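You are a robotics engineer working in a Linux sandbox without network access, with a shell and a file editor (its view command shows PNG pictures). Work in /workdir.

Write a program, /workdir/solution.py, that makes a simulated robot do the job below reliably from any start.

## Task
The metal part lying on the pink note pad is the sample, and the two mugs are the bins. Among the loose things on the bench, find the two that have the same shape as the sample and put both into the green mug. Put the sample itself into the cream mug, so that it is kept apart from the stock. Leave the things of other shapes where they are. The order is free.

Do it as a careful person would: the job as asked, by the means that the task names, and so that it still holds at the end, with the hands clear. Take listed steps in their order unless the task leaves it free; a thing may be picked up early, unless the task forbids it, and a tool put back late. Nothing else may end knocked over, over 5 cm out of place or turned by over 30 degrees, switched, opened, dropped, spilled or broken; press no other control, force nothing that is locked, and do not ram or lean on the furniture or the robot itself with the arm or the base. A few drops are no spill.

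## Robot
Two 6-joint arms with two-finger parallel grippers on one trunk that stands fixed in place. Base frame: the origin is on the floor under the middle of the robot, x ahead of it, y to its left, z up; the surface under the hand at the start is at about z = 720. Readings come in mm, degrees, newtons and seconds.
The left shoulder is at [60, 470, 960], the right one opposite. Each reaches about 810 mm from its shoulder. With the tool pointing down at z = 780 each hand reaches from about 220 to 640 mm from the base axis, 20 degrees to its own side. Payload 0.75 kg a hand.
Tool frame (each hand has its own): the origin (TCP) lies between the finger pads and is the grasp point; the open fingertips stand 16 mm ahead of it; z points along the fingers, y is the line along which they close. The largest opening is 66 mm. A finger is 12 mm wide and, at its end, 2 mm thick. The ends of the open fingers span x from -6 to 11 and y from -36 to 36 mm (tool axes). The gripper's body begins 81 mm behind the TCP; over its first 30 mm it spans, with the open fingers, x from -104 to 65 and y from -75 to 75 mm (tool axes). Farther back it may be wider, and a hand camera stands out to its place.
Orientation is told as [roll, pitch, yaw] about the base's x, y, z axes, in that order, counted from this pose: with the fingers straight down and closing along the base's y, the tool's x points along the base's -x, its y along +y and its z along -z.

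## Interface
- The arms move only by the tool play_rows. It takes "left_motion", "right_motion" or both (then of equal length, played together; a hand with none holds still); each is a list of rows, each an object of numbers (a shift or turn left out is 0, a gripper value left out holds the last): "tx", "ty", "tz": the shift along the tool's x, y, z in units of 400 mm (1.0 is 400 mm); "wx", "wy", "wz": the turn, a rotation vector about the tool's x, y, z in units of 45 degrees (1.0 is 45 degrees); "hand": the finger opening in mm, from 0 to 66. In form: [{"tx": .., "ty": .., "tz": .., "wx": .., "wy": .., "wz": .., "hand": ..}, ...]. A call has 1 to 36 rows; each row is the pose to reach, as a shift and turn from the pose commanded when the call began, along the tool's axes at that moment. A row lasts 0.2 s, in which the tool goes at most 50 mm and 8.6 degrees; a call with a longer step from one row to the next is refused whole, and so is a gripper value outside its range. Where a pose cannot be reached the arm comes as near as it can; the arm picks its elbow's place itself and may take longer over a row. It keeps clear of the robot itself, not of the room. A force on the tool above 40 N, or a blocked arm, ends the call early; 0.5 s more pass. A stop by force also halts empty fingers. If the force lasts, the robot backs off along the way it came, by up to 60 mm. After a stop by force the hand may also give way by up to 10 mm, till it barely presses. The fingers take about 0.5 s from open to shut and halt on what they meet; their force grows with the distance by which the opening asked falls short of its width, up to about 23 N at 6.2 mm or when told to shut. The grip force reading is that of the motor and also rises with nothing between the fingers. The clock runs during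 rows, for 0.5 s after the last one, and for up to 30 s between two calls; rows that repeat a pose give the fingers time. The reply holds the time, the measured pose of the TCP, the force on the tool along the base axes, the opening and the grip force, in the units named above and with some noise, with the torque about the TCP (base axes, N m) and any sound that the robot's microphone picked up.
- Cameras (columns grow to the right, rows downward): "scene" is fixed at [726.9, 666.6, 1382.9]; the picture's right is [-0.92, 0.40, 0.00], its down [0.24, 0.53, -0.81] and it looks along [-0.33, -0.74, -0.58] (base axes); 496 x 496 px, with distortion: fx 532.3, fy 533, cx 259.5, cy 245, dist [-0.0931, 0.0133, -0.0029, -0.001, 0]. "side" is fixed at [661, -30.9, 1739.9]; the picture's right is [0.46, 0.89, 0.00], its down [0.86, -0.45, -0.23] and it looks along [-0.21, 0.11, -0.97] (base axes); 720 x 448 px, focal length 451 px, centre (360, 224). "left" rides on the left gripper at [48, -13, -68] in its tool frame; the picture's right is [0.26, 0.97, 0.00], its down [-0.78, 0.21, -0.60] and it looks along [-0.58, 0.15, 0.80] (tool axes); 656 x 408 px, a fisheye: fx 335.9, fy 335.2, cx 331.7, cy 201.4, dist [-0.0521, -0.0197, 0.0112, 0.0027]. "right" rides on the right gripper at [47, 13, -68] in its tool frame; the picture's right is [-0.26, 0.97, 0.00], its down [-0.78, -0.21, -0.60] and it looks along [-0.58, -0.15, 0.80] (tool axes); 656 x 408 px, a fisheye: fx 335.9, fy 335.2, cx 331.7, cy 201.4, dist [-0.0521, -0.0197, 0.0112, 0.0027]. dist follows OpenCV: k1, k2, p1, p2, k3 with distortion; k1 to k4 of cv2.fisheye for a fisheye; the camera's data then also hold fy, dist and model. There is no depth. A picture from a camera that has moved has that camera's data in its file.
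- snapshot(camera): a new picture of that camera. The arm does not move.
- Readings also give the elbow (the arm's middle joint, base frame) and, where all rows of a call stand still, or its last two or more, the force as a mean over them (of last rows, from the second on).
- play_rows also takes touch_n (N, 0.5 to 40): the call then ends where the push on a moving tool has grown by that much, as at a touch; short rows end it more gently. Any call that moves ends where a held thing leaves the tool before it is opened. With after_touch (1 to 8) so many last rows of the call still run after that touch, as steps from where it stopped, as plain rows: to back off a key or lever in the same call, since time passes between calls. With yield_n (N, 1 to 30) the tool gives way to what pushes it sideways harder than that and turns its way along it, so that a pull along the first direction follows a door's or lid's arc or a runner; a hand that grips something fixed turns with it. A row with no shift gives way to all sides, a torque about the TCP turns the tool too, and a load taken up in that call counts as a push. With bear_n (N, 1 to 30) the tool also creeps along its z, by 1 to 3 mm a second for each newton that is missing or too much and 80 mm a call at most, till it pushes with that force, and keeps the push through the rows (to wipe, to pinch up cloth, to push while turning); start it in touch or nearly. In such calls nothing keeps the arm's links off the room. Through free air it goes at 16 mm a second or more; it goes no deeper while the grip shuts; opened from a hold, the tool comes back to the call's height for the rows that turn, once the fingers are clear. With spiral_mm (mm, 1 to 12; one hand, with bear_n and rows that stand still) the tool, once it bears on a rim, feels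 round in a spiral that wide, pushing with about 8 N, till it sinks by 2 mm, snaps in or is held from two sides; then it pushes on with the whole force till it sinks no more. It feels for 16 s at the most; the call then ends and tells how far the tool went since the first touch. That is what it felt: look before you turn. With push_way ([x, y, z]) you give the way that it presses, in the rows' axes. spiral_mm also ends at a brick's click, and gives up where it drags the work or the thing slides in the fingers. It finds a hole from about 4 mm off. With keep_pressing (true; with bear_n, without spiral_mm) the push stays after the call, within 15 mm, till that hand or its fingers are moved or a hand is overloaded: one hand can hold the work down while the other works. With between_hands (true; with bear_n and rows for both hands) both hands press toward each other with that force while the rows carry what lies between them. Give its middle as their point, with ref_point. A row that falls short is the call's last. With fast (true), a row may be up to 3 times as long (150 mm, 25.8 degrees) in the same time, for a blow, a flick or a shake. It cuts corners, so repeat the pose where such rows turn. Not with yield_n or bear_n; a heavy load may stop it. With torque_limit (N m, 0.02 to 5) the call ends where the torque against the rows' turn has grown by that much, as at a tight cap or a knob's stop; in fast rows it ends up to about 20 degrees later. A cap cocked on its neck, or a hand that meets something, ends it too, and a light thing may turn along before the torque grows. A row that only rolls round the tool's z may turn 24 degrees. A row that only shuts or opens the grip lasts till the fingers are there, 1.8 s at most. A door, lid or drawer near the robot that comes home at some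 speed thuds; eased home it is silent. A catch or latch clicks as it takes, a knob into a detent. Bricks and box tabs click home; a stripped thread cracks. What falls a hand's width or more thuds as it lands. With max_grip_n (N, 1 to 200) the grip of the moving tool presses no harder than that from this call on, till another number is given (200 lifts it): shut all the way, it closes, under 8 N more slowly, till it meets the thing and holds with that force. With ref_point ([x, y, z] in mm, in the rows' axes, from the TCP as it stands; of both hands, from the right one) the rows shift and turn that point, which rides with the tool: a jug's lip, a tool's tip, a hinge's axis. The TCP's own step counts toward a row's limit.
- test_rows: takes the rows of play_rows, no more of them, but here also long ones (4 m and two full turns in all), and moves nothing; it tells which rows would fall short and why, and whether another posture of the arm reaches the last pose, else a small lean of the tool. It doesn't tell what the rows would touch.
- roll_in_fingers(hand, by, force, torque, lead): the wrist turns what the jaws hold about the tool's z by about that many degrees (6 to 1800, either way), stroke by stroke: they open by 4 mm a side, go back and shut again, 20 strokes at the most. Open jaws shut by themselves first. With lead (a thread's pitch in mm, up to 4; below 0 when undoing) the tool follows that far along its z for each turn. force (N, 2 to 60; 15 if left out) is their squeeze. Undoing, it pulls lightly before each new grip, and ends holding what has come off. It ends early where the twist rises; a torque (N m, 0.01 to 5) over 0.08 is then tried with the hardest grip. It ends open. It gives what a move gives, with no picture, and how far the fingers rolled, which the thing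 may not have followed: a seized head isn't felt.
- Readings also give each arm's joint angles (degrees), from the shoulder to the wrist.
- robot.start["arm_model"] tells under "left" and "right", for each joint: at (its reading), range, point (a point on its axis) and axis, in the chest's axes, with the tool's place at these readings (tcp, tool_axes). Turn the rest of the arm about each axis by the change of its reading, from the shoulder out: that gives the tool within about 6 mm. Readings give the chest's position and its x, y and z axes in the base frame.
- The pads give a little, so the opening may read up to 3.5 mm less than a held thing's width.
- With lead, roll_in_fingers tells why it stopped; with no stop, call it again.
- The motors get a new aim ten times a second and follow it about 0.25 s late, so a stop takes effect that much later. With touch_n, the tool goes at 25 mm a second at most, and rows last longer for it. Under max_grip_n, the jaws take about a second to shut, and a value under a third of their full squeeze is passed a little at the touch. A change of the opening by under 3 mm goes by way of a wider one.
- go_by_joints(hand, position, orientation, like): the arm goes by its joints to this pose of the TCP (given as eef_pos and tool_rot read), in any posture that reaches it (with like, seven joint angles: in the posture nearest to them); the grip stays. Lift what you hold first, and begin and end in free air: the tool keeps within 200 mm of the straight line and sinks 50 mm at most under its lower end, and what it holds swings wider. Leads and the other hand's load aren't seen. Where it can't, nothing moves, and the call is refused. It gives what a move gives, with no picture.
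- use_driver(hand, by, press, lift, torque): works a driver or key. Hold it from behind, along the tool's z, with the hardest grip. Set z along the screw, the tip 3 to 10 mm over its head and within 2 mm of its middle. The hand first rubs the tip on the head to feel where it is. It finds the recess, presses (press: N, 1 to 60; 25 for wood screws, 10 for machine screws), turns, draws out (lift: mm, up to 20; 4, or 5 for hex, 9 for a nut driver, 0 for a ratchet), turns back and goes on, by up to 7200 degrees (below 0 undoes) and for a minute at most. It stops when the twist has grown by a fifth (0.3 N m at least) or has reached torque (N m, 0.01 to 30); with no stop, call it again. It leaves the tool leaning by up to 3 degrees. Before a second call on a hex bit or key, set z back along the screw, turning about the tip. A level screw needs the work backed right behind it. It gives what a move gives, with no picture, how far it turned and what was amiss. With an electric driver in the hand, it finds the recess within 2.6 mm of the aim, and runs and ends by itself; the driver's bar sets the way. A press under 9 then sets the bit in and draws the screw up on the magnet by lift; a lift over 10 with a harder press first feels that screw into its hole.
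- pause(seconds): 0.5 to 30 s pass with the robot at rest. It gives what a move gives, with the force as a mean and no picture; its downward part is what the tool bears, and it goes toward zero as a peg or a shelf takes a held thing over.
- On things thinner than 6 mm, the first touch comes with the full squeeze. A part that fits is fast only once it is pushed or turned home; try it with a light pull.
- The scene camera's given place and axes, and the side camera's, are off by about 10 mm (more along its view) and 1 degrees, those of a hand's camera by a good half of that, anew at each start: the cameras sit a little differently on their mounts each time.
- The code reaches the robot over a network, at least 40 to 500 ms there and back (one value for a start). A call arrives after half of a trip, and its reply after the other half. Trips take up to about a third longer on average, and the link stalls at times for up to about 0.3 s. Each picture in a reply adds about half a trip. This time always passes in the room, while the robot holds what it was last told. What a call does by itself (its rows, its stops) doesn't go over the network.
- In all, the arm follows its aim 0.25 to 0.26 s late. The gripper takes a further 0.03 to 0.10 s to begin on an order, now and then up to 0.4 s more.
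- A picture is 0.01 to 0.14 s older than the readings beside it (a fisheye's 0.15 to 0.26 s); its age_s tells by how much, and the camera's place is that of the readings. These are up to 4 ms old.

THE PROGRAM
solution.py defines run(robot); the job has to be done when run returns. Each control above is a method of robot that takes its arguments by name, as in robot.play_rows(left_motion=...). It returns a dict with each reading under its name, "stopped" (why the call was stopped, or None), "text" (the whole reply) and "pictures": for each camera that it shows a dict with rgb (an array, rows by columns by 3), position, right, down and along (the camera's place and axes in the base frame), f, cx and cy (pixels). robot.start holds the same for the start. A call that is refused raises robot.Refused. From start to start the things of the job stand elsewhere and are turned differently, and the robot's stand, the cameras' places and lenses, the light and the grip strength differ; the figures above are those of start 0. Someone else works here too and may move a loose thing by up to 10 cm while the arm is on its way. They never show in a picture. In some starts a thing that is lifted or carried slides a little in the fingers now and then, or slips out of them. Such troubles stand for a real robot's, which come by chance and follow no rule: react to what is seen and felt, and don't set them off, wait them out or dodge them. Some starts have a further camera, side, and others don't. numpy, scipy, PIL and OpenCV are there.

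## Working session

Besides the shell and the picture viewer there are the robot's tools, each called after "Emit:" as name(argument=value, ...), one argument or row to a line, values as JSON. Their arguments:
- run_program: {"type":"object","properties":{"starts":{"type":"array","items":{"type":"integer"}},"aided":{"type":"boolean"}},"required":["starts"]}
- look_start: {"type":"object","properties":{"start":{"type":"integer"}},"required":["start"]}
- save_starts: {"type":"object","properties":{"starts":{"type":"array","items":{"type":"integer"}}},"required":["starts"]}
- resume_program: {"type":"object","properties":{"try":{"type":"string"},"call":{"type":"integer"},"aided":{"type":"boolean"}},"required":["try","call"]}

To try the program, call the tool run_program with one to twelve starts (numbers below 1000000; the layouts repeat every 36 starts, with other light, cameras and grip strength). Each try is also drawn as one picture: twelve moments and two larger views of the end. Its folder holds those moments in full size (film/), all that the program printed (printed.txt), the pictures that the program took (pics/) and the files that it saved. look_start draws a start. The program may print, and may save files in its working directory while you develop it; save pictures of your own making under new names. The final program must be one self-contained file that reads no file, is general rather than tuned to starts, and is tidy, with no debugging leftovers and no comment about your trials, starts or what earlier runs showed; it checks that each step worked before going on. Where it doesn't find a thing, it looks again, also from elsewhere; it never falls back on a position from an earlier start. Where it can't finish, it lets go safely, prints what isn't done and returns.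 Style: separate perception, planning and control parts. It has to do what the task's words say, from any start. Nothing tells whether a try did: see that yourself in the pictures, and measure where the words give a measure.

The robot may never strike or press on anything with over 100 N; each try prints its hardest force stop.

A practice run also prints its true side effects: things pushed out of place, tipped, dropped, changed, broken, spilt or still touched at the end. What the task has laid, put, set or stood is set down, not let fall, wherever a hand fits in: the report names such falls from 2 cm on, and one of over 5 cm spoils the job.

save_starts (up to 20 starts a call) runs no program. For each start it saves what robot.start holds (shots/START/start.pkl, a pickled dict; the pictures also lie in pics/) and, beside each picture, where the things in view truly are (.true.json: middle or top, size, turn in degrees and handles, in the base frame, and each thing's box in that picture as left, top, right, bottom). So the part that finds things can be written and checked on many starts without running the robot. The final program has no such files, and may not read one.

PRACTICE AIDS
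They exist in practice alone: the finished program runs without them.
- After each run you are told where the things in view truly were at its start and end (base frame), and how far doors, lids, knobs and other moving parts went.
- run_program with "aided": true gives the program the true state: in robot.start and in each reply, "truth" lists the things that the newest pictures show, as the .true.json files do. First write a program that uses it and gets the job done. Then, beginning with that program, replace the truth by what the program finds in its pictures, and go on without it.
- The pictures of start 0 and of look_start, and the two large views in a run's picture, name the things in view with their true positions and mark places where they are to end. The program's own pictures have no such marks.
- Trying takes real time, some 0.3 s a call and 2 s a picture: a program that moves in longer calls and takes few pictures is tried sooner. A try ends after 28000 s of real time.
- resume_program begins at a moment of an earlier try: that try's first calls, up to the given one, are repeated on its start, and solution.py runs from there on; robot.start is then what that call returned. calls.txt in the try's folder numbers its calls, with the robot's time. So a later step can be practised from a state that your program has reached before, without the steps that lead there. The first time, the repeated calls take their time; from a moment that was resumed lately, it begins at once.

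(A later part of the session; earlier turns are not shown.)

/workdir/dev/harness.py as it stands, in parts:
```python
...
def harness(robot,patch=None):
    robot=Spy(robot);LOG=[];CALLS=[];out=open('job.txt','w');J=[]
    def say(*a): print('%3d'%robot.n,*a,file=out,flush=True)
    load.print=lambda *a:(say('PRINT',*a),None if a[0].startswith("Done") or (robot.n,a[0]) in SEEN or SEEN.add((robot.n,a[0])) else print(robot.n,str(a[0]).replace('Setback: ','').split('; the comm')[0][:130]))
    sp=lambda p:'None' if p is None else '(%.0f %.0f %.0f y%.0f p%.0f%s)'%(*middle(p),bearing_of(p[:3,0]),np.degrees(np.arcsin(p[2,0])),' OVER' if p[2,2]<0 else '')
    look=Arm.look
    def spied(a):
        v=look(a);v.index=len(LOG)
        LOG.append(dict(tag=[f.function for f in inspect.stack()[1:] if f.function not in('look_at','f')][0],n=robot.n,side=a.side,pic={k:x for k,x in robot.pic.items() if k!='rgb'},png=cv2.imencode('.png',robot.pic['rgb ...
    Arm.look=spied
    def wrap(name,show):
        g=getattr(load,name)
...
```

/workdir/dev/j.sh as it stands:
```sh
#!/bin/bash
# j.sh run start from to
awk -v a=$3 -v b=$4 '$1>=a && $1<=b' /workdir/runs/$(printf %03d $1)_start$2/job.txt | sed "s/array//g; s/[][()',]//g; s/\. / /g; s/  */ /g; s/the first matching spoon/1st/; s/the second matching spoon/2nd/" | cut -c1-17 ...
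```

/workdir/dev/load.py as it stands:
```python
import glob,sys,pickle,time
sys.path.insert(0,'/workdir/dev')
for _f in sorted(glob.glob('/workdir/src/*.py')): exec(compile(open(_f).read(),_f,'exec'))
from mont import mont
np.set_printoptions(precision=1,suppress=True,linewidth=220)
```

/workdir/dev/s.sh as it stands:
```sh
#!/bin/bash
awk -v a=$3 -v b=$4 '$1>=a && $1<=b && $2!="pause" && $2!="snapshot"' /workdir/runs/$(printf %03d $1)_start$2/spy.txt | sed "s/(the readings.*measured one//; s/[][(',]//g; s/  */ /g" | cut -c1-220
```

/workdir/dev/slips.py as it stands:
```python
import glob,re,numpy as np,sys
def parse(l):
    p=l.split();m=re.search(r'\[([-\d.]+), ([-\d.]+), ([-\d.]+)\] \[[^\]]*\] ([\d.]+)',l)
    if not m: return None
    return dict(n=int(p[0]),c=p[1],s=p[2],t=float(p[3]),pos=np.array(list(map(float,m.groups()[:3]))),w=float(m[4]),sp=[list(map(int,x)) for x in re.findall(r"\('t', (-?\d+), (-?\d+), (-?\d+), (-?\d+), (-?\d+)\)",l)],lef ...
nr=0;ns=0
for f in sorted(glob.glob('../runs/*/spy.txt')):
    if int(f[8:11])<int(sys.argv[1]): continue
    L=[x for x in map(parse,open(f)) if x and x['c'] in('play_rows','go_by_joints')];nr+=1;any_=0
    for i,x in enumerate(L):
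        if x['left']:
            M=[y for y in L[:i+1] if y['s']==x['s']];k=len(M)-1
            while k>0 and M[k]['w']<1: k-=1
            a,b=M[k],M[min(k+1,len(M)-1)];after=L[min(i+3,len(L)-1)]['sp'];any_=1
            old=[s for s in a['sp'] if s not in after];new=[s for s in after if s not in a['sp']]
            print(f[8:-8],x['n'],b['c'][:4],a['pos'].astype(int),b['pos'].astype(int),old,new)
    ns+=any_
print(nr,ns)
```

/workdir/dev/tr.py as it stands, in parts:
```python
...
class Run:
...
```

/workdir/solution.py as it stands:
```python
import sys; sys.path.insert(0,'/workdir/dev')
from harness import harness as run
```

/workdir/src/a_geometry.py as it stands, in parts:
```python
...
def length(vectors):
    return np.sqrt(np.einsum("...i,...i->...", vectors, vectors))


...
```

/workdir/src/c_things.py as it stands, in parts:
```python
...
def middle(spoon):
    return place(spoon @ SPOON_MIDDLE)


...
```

```bash
cd /workdir/dev && cat > t.sh <<'E'
#!/bin/bash
# t.sh run start from to : only the things that changed
awk -v a=$3 -v b=$4 '$1>=a && $1<=b && $2!="pause" && $2!="snapshot"' /workdir/runs/$(printf %03d $1)_start$2/spy.txt | python -c "
import sys,re
last=[]
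for l in sys.stdin:
    m=re.findall(r\"\('[mt]'[^)]*\)\",l);h=l.split(\"('\")[0].replace('; the commanded pose is now the measured one','').replace('go_by_joints','go').replace('play_rows','pl')
    print(re.sub(r'[][,\']','',h+' '.join(x for x in m if x not in last)));last=m or last
"
E
chmod +x t.sh; ./t.sh 27 152 294 320; ./t.sh 27 152 603 618; ./j.sh 27 150 60 165|cut -c1-130; ./t.sh 27 150 90 107; ./t.sh 27 150 126 137
```

```text
294 pl left 468.2  259.8 -32.1 748.0 0.2 -1.0 5.0 22.0 (t 481 242 791 158 67) (m 463 233 767 -89 0) (t 227 -43 727 -164 18) (t 565 -84 790 -154 68) (m 566 -96 767 -3 0)
295 pl left 470.4  260.7 -33.4 736.7 -7.6 12.6 10.2 21.5 
296 pl left 471.5  260.8 -33.5 736.7 -1.3 2.5 2.3 21.3 
297 pl left 472.9  260.8 -33.6 736.7 -0.6 2.0 0.7 6.5 (t 228 -43 727 -163 16)
298 pl left 474.2  260.4 -31.8 744.5 8.3 -17.9 -9.4 6.5 (t 227 -42 735 -163 16)
299 pl left 476.0  295.2 -52.8 759.0 -5.3 9.6 3.9 6.5 (t 262 -62 750 -163 16)
300 pl left 477.7  295.5 -51.8 788.9 -0.1 -1.0 -8.8 6.5 (t 262 -61 780 -162 16)
301 go left 480.0  331.7 -28.7 791.7 14.3 -24.4 -6.0 6.3 (t 334 -61 782 -81 20)
302 go left 482.1  453.5 155.1 865.1 8.8 -16.2 -5.3 6.1 (t 451 136 837 -102 65)
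303 go left 484.2  464.3 243.9 951.3 7.9 -12.3 -7.4 6.1 (t 466 251 916 -175 79)
304 go right 486.4  422.1 -203.2 1030.9 -13.0 -5.5 -2.2 65.9 (t 466 251 916 -177 79)
305 go right 488.5  480.1 -14.6 945.8 -11.5 -8.7 3.7 65.9 
308 pl left 491.8  439.5 235.7 955.2 3.2 -1.0 6.4 6.1 (t 445 244 920 174 85)
311 go left 497.3  464.8 252.7 955.8 -1.4 -1.8 -10.1 6.1 (t 466 254 920 -133 81)
312 pl left 499.8  464.2 253.4 906.8 0.4 -2.6 5.8 1.5 (t 469 254 870 -124 105)
315 go right 503.7  423.6 -201.1 1032.2 15.1 6.3 0.6 65.9 (t 468 255 869 -125 105)
316 go right 505.8  321.0 -473.8 1080.2 12.4 1.2 4.6 65.9 (t 468 255 868 -125 105)
317 go left 508.9  389.6 33.5 877.3 -9.8 20.0 -0.6 1.5 (t 383 160 730 59 3) (m 411 183 751 -35 89) (t 368 19 849 -139 99)
318 go left 510.5  295.7 -53.3 791.1 -11.4 25.3 2.0 1.5 (t 384 160 730 59 6) (m 412 183 751 -35 89) (t 263 -65 777 -154 92)
319 pl left 512.5  294.6 -54.5 747.6 -10.9 23.6 6.0 1.5 (t 261 -66 734 -155 92)
320 pl left 515.0  295.8 -57.6 742.5 -8.1 14.9 11.5 1.5 (t 263 -70 730 -155 92)
603 pl left 947.7  308.1 -57.6 784.1 -13.4 24.7 1.8 22.0 (t 384 160 730 59 6) (m 412 183 751 -35 89) (t 277 -79 727 -146 18) (t 565 -84 790 -154 68) (m 566 -96 767 -3 0)
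604 pl left 949.6  305.1 -62.0 747.5 -9.1 18.9 4.8 22.0 
605 pl left 951.9  304.8 -63.3 737.5 -6.2 13.9 9.0 22.0 
606 pl left 952.9  305.3 -64.2 738.9 -10.6 19.3 1.1 22.0 
607 pl left 954.6  305.4 -64.4 738.9 -7.6 14.0 1.4 6.5 (t 279 -82 728 -144 18)
608 pl left 956.6  305.0 -63.8 791.0 -0.7 0.5 -8.3 6.5 (t 278 -81 780 -144 18)
609 go left 958.6  379.5 -14.1 790.0 12.9 -18.7 -6.7 6.5 (t 381 -43 776 -83 19)
610 go left 960.4  441.2 45.7 795.4 16.6 -19.7 -4.9 6.5 (t 467 33 783 -24 18)
611 go left 962.8  432.0 25.1 873.2 15.5 -11.9 -6.6 6.5 (t 456 23 852 19 43)
612 go left 965.3  545.3 147.1 951.1 13.8 -8.2 -6.7 1.3 (t 553 144 922 163 99)
613 go left 966.8  446.9 177.5 953.3 11.5 -5.5 -7.0 1.3 (t 456 174 924 163 99)
614 go left 968.1  446.4 246.2 948.6 12.1 -4.7 -7.1 1.3 (t 456 243 920 164 99)
615 go left 971.1  560.0 61.8 951.0 -20.8 8.9 1.2 1.3 (t 561 56 924 124 99)
616 go left 973.3  421.8 6.8 846.7 18.7 -16.0 -6.4 1.1 (t 445 -6 827 -1 58)
617 go left 975.0 stopped (left hand): the held thing left the tool 380.5 3.8 836.3 -9.4 11.2 -2.6 0.0 (t 402 -79 727 11 1)
618 pl left 976.2  382.8 -0.4 860.3 -0.2 -1.5 -7.5 0.0 (t 402 -79 727 11 0)
 65 find_spoons 18-19 452 -98 727 y172 p10.76 542 -217 732 y-90 p10.44
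 69 spoon_below 20-20 543 -217 732 y-89 p1 57 9 31 1 4.
 73 land 2 0.8 4.9 729.6 21.3 13.3 1.7
 75 PRINT Setback: the right arm stopped: stopped in row 6 right hand: the held thing left the tool; the commanded pose is now the
 77 release 4.4 2.5 -8.5
 79 plan the sample 7.3 r d40 z0.0 t0 r-0 
 86 find_spoons 21-22 541 -231 728 y-96 p-30.39
 86 plan the sample 6.6 r d47 z0.0 t5 r-0 F
 90 spoon_below 23-23 539 -232 728 y-93 p-2 58 48 58 0 2.
 94 land 3.6 1.9 9.4 729.9 4.4 2.8 3.9
103 PRINT Setback: the right fingers stand 1.3 mm apart which is no spoons handle.
106 PRINT While recovering: the right arm stopped: stopped right hand: the held thing left the tool; the commanded pose is now the
108 release 8.9 0.7 -6.5
109 plan the sample 4.8 r d47 z0.0 t20 r-0 
115 find_spoons 24-25 480 -220 724 y-30 p6 OVER0.45
115 plan the sample 4.8 r d47 z0.0 t20 r-0 
115 plan the sample 4.8 r d47 z0.0 t20 r-0 
122 find_spoons 26-27 483 -219 720 y-32 p8 OVER0.44
122 plan the sample 4.8 r d47 z0.0 t20 r-0 
128 spoon_below 28-28 479 -219 719 y-30 p9 OVER 77 20 28 -32 -4.
132 land -0.7 -0.8 0.7 720.7 -2.0 2.5 4.0
134 PRINT Setback: the right fingers stand 1.6 mm apart which is no spoons handle.
138 land 1.7 1.4 1.5 722.5 -1.3 1.1 2.8
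139 release 3.3 4.5 1.0
141 plan the sample 6.2 r d40 z0.0 t15 r-0 
147 find_spoons 29-30 451 -99 727 y170 p-20.53 477 -226 728 y-49 p00.37
147 plan the sample 6.2 r d40 z0.0 t15 r-0 
151 spoon_below 31-31 477 -226 728 y-50 p0 52 5 12 -1 7.
155 land 0.6 0.2 -0.5 720.9 -7.2 -5.7 2.1
158 PRINT Setback: the right arm stopped: stopped right hand: the held thing left the tool; the commanded pose is now the measured
160 release 2.8 1.5 -8.2
162 plan the sample 6.4 r d40 z0.0 t15 r-0 F
91 pl right 141.6  546.2 -203.7 786.4 -6.9 -3.1 3.7 22.1 (t 329 276 727 112 0) (m 583 169 767 79 0) (t 455 -98 727 171 0) (t 542 -231 732 -93 19) (m 696 -156 767 140 0)
92 pl right 143.4  541.8 -206.9 747.6 4.4 2.8 5.2 22.1 
93 pl right 145.6  544.8 -205.6 746.2 -10.0 -4.5 17.8 22.7 (t 543 -231 732 -94 19)
94 pl right 146.6  545.1 -205.4 746.4 4.4 2.8 3.9 22.4 
95 pl right 148.4  545.6 -205.1 746.6 15.8 10.0 0.7 6.1 (t 545 -231 732 -90 20)
96 pl right 150.4  544.7 -205.4 799.5 -3.5 -1.5 -8.5 6.1 (t 545 -231 785 -90 20)
97 go right 152.7  554.2 -204.5 800.3 -16.1 -8.2 4.5 6.1 (t 573 -220 785 -36 22)
98 go right 154.4  564.6 -203.5 801.7 -13.3 -5.5 3.1 6.1 (t 587 -198 786 17 24)
99 go right 156.2  574.8 -203.5 803.9 -27.3 -12.7 1.8 6.1 (t 584 -182 789 70 23)
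100 go right 157.8  591.2 -208.0 803.1 -32.4 -15.0 1.1 6.1 (t 584 -186 788 110 23)
101 go right 160.1  612.8 -144.6 834.7 36.2 12.9 -4.7 6.1 (t 634 -126 831 40 47)
102 go right 162.1  656.9 -124.4 895.6 30.5 10.8 -5.4 6.1 (t 684 -128 882 -25 83)
103 go right 164.4  709.7 -169.7 943.5 25.4 7.2 -7.8 1.3 (t 721 -168 916 -114 96)
104 go right 166.5  631.5 -176.5 942.9 -25.8 -4.4 0.5 1.3 (t 638 -169 918 -64 99)
105 go right 168.4  533.6 -276.7 945.4 -30.3 -2.2 0.3 1.3 (t 531 -268 920 -33 96)
106 go right 169.5 stopped (right hand): the held thing left the tool 532.6 -275.3 941.1 -19.6 -0.8 -2.8 0.0 (t 483 -221 725 -31 150)
107 pl right 170.8  533.6 -275.6 963.2 -2.9 1.0 -7.9 0.0 
126 go right 200.5  452.9 -195.2 782.2 13.1 14.1 -7.4 33.9 (t 329 276 727 112 0) (m 583 169 767 79 0) (t 455 -98 727 171 0) (t 483 -221 725 -31 150) (m 696 -156 767 140 0)
129 pl right 203.3  453.4 -195.7 782.7 9.7 10.2 -7.6 21.8 
130 pl right 205.1  456.1 -201.1 747.0 3.1 3.5 5.1 21.8 
131 pl right 207.5  455.3 -201.8 736.4 -17.2 -12.5 14.4 21.1 
132 pl right 208.6  455.3 -201.8 736.4 -2.0 2.5 4.0 20.8 
133 pl right 210.2  455.8 -201.3 736.7 3.9 5.7 1.5 5.8 (t 482 -222 725 -35 147)
134 pl right 212.2  455.1 -202.7 790.9 2.9 1.4 -8.9 1.6 (t 480 -224 783 -40 87)
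135 go right 213.2  455.7 -201.9 791.2 5.7 5.9 -8.7 1.6 (t 481 -223 784 -40 86)
136 pl right 215.2  455.5 -201.0 748.7 -7.1 -6.0 6.1 1.6 (t 481 -223 741 -40 86)
137 pl right 217.7  457.0 -200.3 738.1 -12.2 -8.6 14.2 1.6 (t 482 -222 730 -40 86)
```

```bash
cd /workdir/dev && cat > flips.py <<'E'
import glob,re,numpy as np,sys
exec(open('slips.py').read().split('nr=0')[0])
rows=[]
for f in sorted(glob.glob('../runs/*/spy.txt')):
    if int(f[8:11])<int(sys.argv[1]): continue
    L=[x for x in map(parse,open(f)) if x and x['c'] in('play_rows','go_by_joints')]
    for s in('left','right'):
        M=[y for y in L if y['s']==s]
        for i in range(1,len(M)-1):
            if M[i-1]['w']>15 and M[i]['w']<12 and M[i]['sp']:
                k=i
                while k<len(M) and M[k]['w']<12: k+=1
                near=lambda x:min(x['sp'],key=lambda p:np.linalg.norm(p[:3]-x['pos']))
                W=[y['w'] for y in M[i:k]];fl=[j for j,w in enumerate(W) if .5<w<2.8]
                rows.append((near(M[i-1])[4],near(M[i])[4],W[0],len(W),fl[0] if fl else -1,round(M[i+fl[0]]['t']-M[i]['t']) if fl else -1,W[-1],f[8:-8],M[i]['n']))
print(len(rows))
for lo,hi in((0,5),(5,10),(10,15),(15,19),(19,60),(60,181)):
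    r=[x for x in rows if lo<=x[1]<hi];print(lo,hi,len(r),'flips',sum(x[4]>=0 for x in r))
for x in sorted(rows,key=lambda x:x[1]):
    if x[4]>=0 or x[1]>=16: print(*x)
E
python flips.py 9; grep -l max_grip ../runs/*/solution.py *.py src_old/* 2>/dev/null
```

```text
415
0 5 263 flips 0
5 10 93 flips 0
10 15 31 flips 2
15 19 20 flips 3
19 60 1 flips 1
60 181 7 flips 3
13 13 5.8 8 7 26 1.7 014_start3 202
13 14 5.8 6 1 2 1.6 024_start134 228
18 16 6.2 152 2 4 1.4 010_start34 227
18 16 5.3 9 -1 -1 5.3 022_start118 147
18 16 6.4 11 -1 -1 6.1 026_start134 191
18 16 6.5 15 9 27 1.5 027_start152 297
18 17 6.1 7 -1 -1 6.1 009_start0 193
18 17 5.8 9 -1 -1 5.8 025_start137 352
18 18 6.5 7 -1 -1 6.5 014_start27 236
18 18 6.3 7 -1 -1 6.1 015_start17 251
18 18 6.4 8 -1 -1 6.4 017_start31 179
18 18 6.7 4 -1 -1 0.0 024_start134 183
18 18 6.5 12 5 11 0.0 027_start152 607
18 18 6.1 8 -1 -1 6.1 027_start153 171
18 18 6.2 9 -1 -1 6.2 027_start155 151
19 20 6.1 13 8 16 0.0 027_start150 95
13 82 1.6 1 0 0 1.6 017_start28 203
18 91 1.6 1 0 0 1.6 025_start137 224
150 147 5.8 6 1 2 1.6 027_start150 133
176 175 6.2 11 -1 -1 5.7 027_start147 163
176 176 6.0 7 -1 -1 6.0 015_start12 226
176 177 6.2 7 -1 -1 5.9 010_start1 102
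176 177 6.6 7 -1 -1 6.2 015_start20 156
```

```bash
cd /workdir/dev && cat > t_roll.py <<'E'
from tr import *
import collections
G=collections.defaultdict(list)
for d in sorted(glob.glob('/workdir/runs/02[1-9]*')):
    try: R=Run(d[14:])
    except Exception: continue
    for c in R.calls:
        if c[0]=='spoon_below' and c[3] is not None:
            T=[t for t in R.L[c[1][-1]]['truth'] if t['name']=='teaspoon'];t=min(T,key=lambda t:length(t['centre']-middle(c[3])))
            G[t['tilt']].append(tuple(int(round(np.degrees(np.arcsin(p[2,1])))) for p in(c[2][0],c[3])))
for k in sorted(G): print(k,len(G[k]),np.percentile(np.abs(G[k]),[10,50,90,100],axis=0).T.tolist() if len(G[k])>30 else G[k])
E
python t_roll.py
```

```text
0 133 [[0.0, 2.0, 4.0, 11.0], [0.0, 2.0, 5.0, 12.0]]
1 59 [[0.0, 2.0, 5.0, 14.0], [0.8000000000000007, 2.0, 6.0, 10.0]]
2 1 [(0, -1)]
5 16 [(3, 4), (2, 3), (0, 3), (-3, -1), (2, 2), (2, 4), (2, 0), (5, 5), (3, 5), (3, 3), (3, 3), (1, 2), (5, 4), (4, 4), (8, 5), (5, 3)]
6 2 [(-1, -5), (0, 4)]
8 1 [(-2, -3)]
13 12 [(-15, -18), (-8, -8), (-8, -10), (-12, -14), (-14, -17), (4, 7), (-5, -9), (-9, -14), (-15, -17), (-10, -11), (-15, -17), (-16, -15)]
18 17 [(15, 14), (14, 16), (15, 18), (12, 14), (13, 14), (11, 14), (-8, -8), (12, 9), (11, 10), (15, 17), (10, 14), (12, 16), (13, 14), (11, 12), (16, 15), (9, 12), (4, 5)]
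19 1 [(15, 15)]
150 1 [(-9, -12)]
176 1 [(2, -1)]
```

```bash
cd /workdir; ls; wc -l src/*.py; cat dev/ed.py; cat dev/build.sh; cat dev/sol_dev.py
```

```text
dev
pics
runs
shots
solution.py
src
start0
  213 src/a_geometry.py
  309 src/b_calib.py
  511 src/c_things.py
  425 src/d_plan.py
  138 src/e_control.py
  408 src/f_job.py
 2004 total
def sub(f,a,b):
    f='/workdir/src/'+f;s=open(f).read();assert s.count(a)==1,(f,a,s.count(a));open(f,'w').write(s.replace(a,b))
def span(f,a,b,new):
    f='/workdir/src/'+f;s=open(f).read();i=s.index(a);j=s.index(b,i) if b else len(s);open(f,'w').write(s[:i]+new+s[j:])
A,B,C,D,E,F='a_geometry.py b_calib.py c_things.py d_plan.py e_control.py f_job.py'.split()
#!/bin/bash
cd /workdir; cat src/*.py > solution.py
python - <<'P'
import ast,re
s=open('/workdir/solution.py').read();t=ast.parse(s)
for i,l in enumerate(s.splitlines(),1):
    if len(l)>120: print('long',i,len(l))
    if l!=l.rstrip(): print('trail',i)
names=set()
for n in ast.walk(t):
    if isinstance(n,(ast.FunctionDef,ast.ClassDef)): names.add(n.name)
    if isinstance(n,ast.Name) and isinstance(n.ctx,ast.Store): names.add(n.id)
    if isinstance(n,ast.Attribute) and isinstance(n.ctx,ast.Store): names.add(n.attr)
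    if isinstance(n,ast.alias): names.add((n.asname or n.name))
    if isinstance(n,ast.arg): names.add(n.arg)
print('unused',[n for n in names if len(re.findall(r'\b'+n+r'\b',s))<2])
print('4blank',len(re.findall(r'\n\n\n\n',s)),'lines',len(s.splitlines()))
P
import sys; sys.path.insert(0,'/workdir/dev')
from harness import harness as run
```

```bash
cd /workdir; cat src/f_job.py
```

```text
# ======================================================================================
# The job
# ======================================================================================

@dataclass(eq=False)
class Errand:
    """One spoon, where it was last known to be, and the mug that it belongs in."""
    name: str
    mug: str
    spoon: np.ndarray = None
    let_go_in_mug: bool = False
    done: bool = False
    vain_searches: int = 0
    tried_holds: list = field(default_factory=list)
    looked_from: list = field(default_factory=list)


@dataclass(eq=False)
class Load:
    """The spoon that a hand holds: the tool's pose on it, and a tool pose that lays it back."""
    errand: Errand
    hold: np.ndarray
    origin: np.ndarray


class Job:
    def __init__(self, robot):
        self.arms = {side: Arm(robot, side) for side in SIDES}
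        self.errands = [Errand("the sample", "cream"), Errand("the first matching spoon", "green"),
                        Errand("the second matching spoon", "green")]
        self.mugs = {}
        self.bench = None
        self.surveys = itertools.count()

    # Moving about

    def partner(self, arm):
        return next(other for other in self.arms.values() if other is not arm)

    def room(self, arm=None, more=()):
        """What there is to keep clear of; for an arm, that includes the other one and its load."""
        spheres = list(more)
        if arm:
            other = self.partner(arm)
            spheres.append(arm_spheres(other.model, other.joints))
            if other.load:
                spheres.append(carried(other.pose @ inverse(other.load.hold), SPOON_SPHERES))
        return Room(self.bench, self.mugs.values(), spheres)

    def travel(self, arm, joints):
        if arm.model.slack(joints) < 0:
            raise Setback(f"the {arm.side} arm does not reach there")
        route = plan_route(arm.model, self.room(arm), arm.joints, joints, max(arm.opening, arm.width),
                           arm.load.hold if arm.load else None)
        if route is None:
            raise Setback(f"the {arm.side} arm has no free way")
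        for stop in route:
            arm.swing(stop)

    def rest(self, arm):
        """Bring an arm out of the way; if it finds no way, the other one goes first."""
        def park(*arms):
            for each in arms:
                if abs(each.joints - rest_posture(each.model)).max() > 4:
                    self.travel(each, rest_posture(each.model))

        try:
            park(arm)
        except Setback:
            park(self.partner(arm), arm)

    # Looking

    def look_at(self, arm, points, count, looked_from):
        """Views of some points, each from another direction than the last few."""
        def preference(directions, joints):
            apart = np.degrees(np.arccos(np.clip(directions @ np.reshape(looked_from[-3:], (-1, 3)).T, -1, 1)))
            return np.interp(apart, [0, 15, 45], [12, 3, 0]).sum(-1) + abs(joints - arm.joints).max(-1) / 80

        views = []
        for _ in range(count):
            posture = plan_look(arm.sight, self.room(arm), points, preference)
            if posture is None:
                raise Setback(f"the {arm.side} arm has no place to look from")
            looked_from.append(unit(place(arm.model.true_camera(posture)) - points.mean(0)))
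            self.travel(arm, posture)
            views.append(arm.look())
        return views

    def survey(self):
        """Views of the whole bench from both hands."""
        views, repeat = [], next(self.surveys)
        for arm in self.arms.values():
            self.rest(self.partner(arm))
            for posture in survey_postures(arm.model, repeat):
                self.travel(arm, posture)
                views.append(arm.look())
        return views

    def prepare(self):
        """Calibrate the arms by their pictures, map the bench, and find the mugs and the three spoons."""
        views = self.survey()
        for arm in self.arms.values():
            arm.model.mount = fit_mount([view for view in views if view.model is arm.model])
            arm.sight.locate()
        if not calibrate([arm.model for arm in self.arms.values()], views):
            raise Setback("the pictures of the bench do not agree")
        self.mugs = find_mugs(views)
        spoons = find_spoons(views, self.mugs.values(), None)
        self.bench = BenchMap(past_mugs(views, self.mugs.values()), spoons)
        if len(self.mugs) < 2 or self.bench.pad is None:
            raise Setback("a mug or the note pad is not to be seen")
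        from_pad = [length(middle(spoon) - self.bench.pad) for spoon in spoons]
        if min(from_pad, default=np.inf) > 120:
            raise Setback("the sample is not to be seen")
        spoons.insert(0, spoons.pop(np.argmin(from_pad)))
        for errand, spoon in zip(self.errands, spoons + [None, None]):
            errand.spoon = spoon
        if len(spoons) != len(self.errands):
            raise Setback(f"{len(spoons) - 1} things look like the sample")

    def identify(self, spoons):
        """Which of the spoons seen is whose: the pairing that needs the fewest and shortest moves."""
        errands = [errand for errand in self.errands if not errand.done]
        moves = [[300 if errand.spoon is None else displacement(errand.spoon, spoon) for spoon in spoons]
                 for errand in errands]
        pairs = linear_sum_assignment(np.sqrt(np.reshape(moves, (len(errands), len(spoons)))))
        return {errands[i]: spoons[j] for i, j in zip(*pairs)}

    def spoons_round(self, point, views):
        """The spoons that lie near a point, each under its errand."""
        return self.identify(find_spoons(views, self.mugs.values(), self.bench, area_round(point), 8))

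    def search(self, errand):
        """Look for an errand's spoon on the whole bench, and then in its mug."""
        views = self.survey()
        for seen in find_mugs(views).values():
            self.note_mug(seen)
        matches = self.identify(find_spoons(views, self.mugs.values(), self.bench))
        for owner, spoon in matches.items():
            owner.spoon = spoon
        if errand in matches:
            return
        errand.vain_searches += 1
        if errand.spoon is not None:
            lost_at_mug = length((middle(errand.spoon) - self.mugs[errand.mug].rim)[:2]) < 150
            errand.done = self.confirm(errand, lost_at_mug and errand.vain_searches > 2)

    def note_mug(self, seen):
        known = self.mugs.setdefault(seen.colour, seen)
        known.spoons = [shift(*seen.rim - known.rim) @ spoon for spoon in known.spoons]
        known.rim, known.ear = seen.rim, seen.ear

    def inspect_mug(self, arm, mug):
        """Find a mug anew from close by; gives the views."""
        for _ in range(3):
            points = mug.rim + np.vstack([circle(55, 6) + [0, 0, 25], [0, 0, 5]])
            views = self.look_at(arm, points, 3, mug.looked_from)
            seen = find_mugs(views, area_round(mug.rim)).get(mug.colour)
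            if seen:
                self.note_mug(seen)
                return views
        raise Setback(f"the {mug.colour} mug is not to be seen")

    def examine(self, arm, errand, guess):
        """Look for an errand's spoon from close by, round a guessed pose; tells whether it is there."""
        self.rest(self.partner(arm))
        for _ in range(2):
            views = self.look_at(arm, transform(guess, SPOON_SPHERES[::2, :3]), 2, errand.looked_from)
            for mug in self.mugs.values():
                if mug_has_moved(views, mug):
                    self.inspect_mug(arm, mug)
            matches = self.spoons_round(middle(guess), views)
            if errand in matches:
                errand.spoon = matches[errand]
                return True
        return False

    def confirm(self, errand, may_be_nested):
        """Whether an errand's spoon stands in its mug. Two spoons can nest so closely that they look like one."""
        mug = self.mugs[errand.mug]
        arm = self.nearest_arm(mug.rim)
        expected = sum(other.mug == errand.mug and (other.done or other is errand) for other in self.errands)
        self.rest(self.partner(arm))
        for _ in range(2):
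            views = self.inspect_mug(arm, mug)
            standing = standing_spoons(views, mug)[:expected]
            mug.spoons = standing or mug.spoons
            if len(standing) == expected:
                return True
            stray = self.spoons_round(mug.rim, views).get(errand)
            if stray is not None and self.examine(arm, errand, stray) and overlap(stray, errand.spoon):
                return False
            if may_be_nested and mug.spoons:
                return True
        return False

    # Handling

    def free_space(self, errand):
        return self.bench.free_space([other.spoon for other in self.errands
                                      if not (other is errand or other.done or other.spoon is None)])

    def plan(self, errand):
        return plan_transfer([arm.model for arm in self.arms.values()], self.room(), errand.spoon,
                             self.mugs[errand.mug], self.free_space(errand), errand.tried_holds)

    def nearest_arm(self, point):
        return min(self.arms.values(), key=lambda arm: length(arm.model.shoulder - point))

    def reach_for(self, arm, errand, hold, opening):
        """Bring a hand over a spoon, check its place from there, and stand the fingertips down for a hold."""
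        errand.tried_holds.append(hold)
        arm.grip(GRASP_OPENING + 12)
        self.travel(arm, arm.model.joints_for(approach(footing(errand.spoon) @ hold)))
        spoon = spoon_below(past_mugs([arm.look()], self.mugs.values()), errand.spoon)
        if spoon is None:
            raise Setback(f"{errand.name} is no longer under the hand")
        errand.spoon = spoon
        arm.grip(opening)
        arm.land(footing(spoon) @ hold)

    def drag(self, arm, errand, transfer):
        self.reach_for(arm, errand, transfer.hold, 0)
        x, y, _ = place(transfer.spot) - place(footing(errand.spoon))
        errand.spoon = shift(x, y) @ errand.spoon
        arm.glide(shift(z=-4) @ arm.pose, 2.5)
        arm.glide(shift(x, y, -5) @ arm.pose, 5)
        arm.glide(shift(z=45) @ arm.pose)
        arm.grip(FULL_OPENING)

    def pick(self, arm, errand, hold):
        self.reach_for(arm, errand, hold, GRASP_OPENING)
        arm.grip(14, 0, 0)
        arm.check_grip()
        way_up = lift_off(self.room(), errand.spoon) @ arm.pose
        arm.load = Load(errand, inverse(errand.spoon) @ arm.pose, shift(z=-55) @ way_up[-1])
        for tool in way_up:
            arm.glide(tool, 12)
        arm.check_grip()

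    def set_down(self, arm, tool):
        """Lay the held spoon on the bench, with the tool at this pose."""
        self.travel(arm, arm.model.joints_for(shift(z=55) @ tool))
        if not arm.holds_something:
            raise Setback(f"the spoon has left the {arm.side} hand")
        arm.land(tool)
        arm.release()
        arm.glide(approach(tool))
        arm.grip(FULL_OPENING)

    def post_watcher(self, arm, mug, insertion):
        """Bring the free hand's camera to where it sees, from the side, the held spoon and the mug."""
        def preference(directions, _):
            return 7 * (1 - abs(directions @ insertion.tool[:3, 1]))

        watcher = self.partner(arm)
        lowered = arm_spheres(arm.model, arm.model.joints_for(insertion.tool, insertion.bend))
        spoon = transform(arm.pose @ inverse(arm.load.hold), SPOON_SPHERES[[0, 6, 8, 9, 10], :3])
        points = np.vstack([spoon, mug.rim + circle(MUG_RADIUS, 4)])
        posture = plan_look(watcher.sight, self.room(watcher, [lowered]), points, preference, (15, 25, 35, 50))
        if posture is None:
            raise Setback(f"the {watcher.side} arm has no place to watch from")
        self.travel(watcher, posture)

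    def bring_over(self, arm, mug):
        """Hold the spoon, bowl down, over the mug's mouth; gives the insertion that lies straight below."""
        insertion = plan_insertion(arm.model, self.room(arm), mug, arm.load.hold, arm.joints)
        if not np.isfinite(insertion.cost):
            raise Setback(f"the {mug.colour} mug cannot be reached with this hold")
        self.travel(arm, arm.model.joints_for(OVER_MUG @ insertion.tool, insertion.bend))
        arm.check_grip()
        return insertion

    def line_up(self, arm, mug):
        """Bring the held spoon over the mug until the other hand's camera shows both as they are taken to be.

        Gives the tool's pose in the mug and a picture from that camera with the spoon out of that line.
        """
        watcher = self.partner(arm)
        for _ in range(5):
            self.rest(watcher)
            self.post_watcher(arm, mug, self.bring_over(arm, mug))
            over, first = arm.pose, watcher.look()
            if mug_has_moved([first], mug):
                self.inspect_mug(watcher, mug)
                continue
            arm.glide(plan_sway(arm.model, self.room(arm), arm.joints, arm.load.hold, first.pose))
            second = watcher.look()
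            arm.check_grip()
            views = [HandView(first, over, arm.width, second), HandView(second, arm.pose, arm.width, first)]
            hold = measure_hold(views, arm.load.hold)
            if hold is None:
                raise Setback("the spoon cannot be made out in the fingers")
            slid = length(place(inverse(hold) @ SPOON_TIP) - place(inverse(arm.load.hold) @ SPOON_TIP))
            arm.load.hold = hold
            if slid < 25:
                return self.bring_over(arm, mug).tool, second
        raise Setback(f"the spoon does not come to rest over the {mug.colour} mug")

    def has_entered(self, arm, mug, backdrop):
        """Whether the other hand's camera shows the held spoon's bowl in the mug's mouth."""
        view = self.partner(arm).look()
        arm.check_grip()
        hold = measure_hold([HandView(view, arm.pose, arm.width, backdrop, mug.mouth)], arm.load.hold)
        return (hold is not None and not mug_has_moved([view], mug)
                and length((place(arm.pose @ inverse(hold) @ SPOON_BOWL) - mug.rim)[:2]) < MUG_RADIUS - 10)

    def insert(self, arm, errand):
        """Stand the held spoon in its mug and take the hand away."""
        mug = self.mugs[errand.mug]
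        for _ in range(3):
            tool, backdrop = self.line_up(arm, mug)
            arm.glide(shift(z=60) @ tool, 8)
            if self.has_entered(arm, mug, backdrop) and arm.lower(tool):
                break
            arm.glide(OVER_MUG @ tool)
        else:
            raise Setback(f"the spoon does not go down into the {mug.colour} mug")
        arm.release()
        errand.let_go_in_mug = True
        arm.glide(OVER_MUG @ tool, 12)
        arm.grip(FULL_OPENING)

    def recover(self, arm):
        """Put back what a hand still holds, and bring it up into free air, open."""
        if arm.load and arm.holds_something:
            self.rest(self.partner(arm))
            self.set_down(arm, plan_lay_back(arm.model, self.room(), arm.load.origin, arm.load.hold,
                                             self.free_space(arm.load.errand)))
        if arm.opening < FULL_OPENING:
            if arm.width < 1:
                arm.glide(shift(z=6) @ arm.pose)
            arm.release()
            if place(arm.pose)[2] < BENCH_Z + 170:
                arm.glide(approach(arm.pose))
            arm.grip(FULL_OPENING)

    def recover_arms(self):
        for arm, _ in itertools.product(self.arms.values(), range(3)):
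            try:
                self.recover(arm)
            except Setback as setback:
                print(f"While recovering: {setback}.")

    def attempt(self, errand):
        """Take an errand one step on from wherever its spoon now is."""
        for arm in self.arms.values():
            if arm.load:
                self.insert(arm, arm.load.errand)
        if errand.let_go_in_mug:
            errand.done = errand.let_go_in_mug = self.confirm(errand, True)
            return
        assumed = errand.spoon
        if assumed is None:
            self.search(errand)
            return
        transfer = self.plan(errand)
        if not self.examine(self.arms.get(transfer.side) or self.nearest_arm(middle(assumed)), errand, assumed):
            self.search(errand)
            return
        moved, side = displacement(assumed, errand.spoon), transfer.side
        if moved > 5:
            transfer = self.plan(errand)
        if not transfer.side:
            raise Setback(f"neither arm can take {errand.name} to its mug")
        if moved < 60 and transfer.side == side:
            self.carry_out(errand, transfer)

    def carry_out(self, errand, transfer):
        arm = self.arms[transfer.side]
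        if transfer.dragged:
            self.drag(arm, errand, transfer)
            return
        self.pick(arm, errand, transfer.hold)
        if transfer.spot is None:
            self.insert(arm, errand)
        else:
            self.set_down(arm, transfer.spot @ transfer.hold)
            errand.tried_holds.clear()

    def survives(self, step, *arguments):
        """Run a step; after a setback or a fit that broke down, say so and bring the arms to a safe state."""
        try:
            step(*arguments)
            return True
        except (Setback, ValueError, cv2.error) as setback:
            print(f"Setback: {setback}.")
            self.recover_arms()
            return False

    def work(self):
        for _ in range(4):
            if self.survives(self.prepare):
                break
        for errand in self.errands if len(self.mugs) == 2 and self.errands[0].spoon is not None else ():
            for _ in range(16):
                if not errand.done and errand.vain_searches < 4:
                    self.survives(self.attempt, errand)
        for arm in self.arms.values():
            self.survives(self.rest, arm)


def run(robot):
    job = Job(robot)
    job.work()
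    for errand in job.errands:
        print(f"{'Done' if errand.done else 'NOT done'}: {errand.name} into the {errand.mug} mug.")
```

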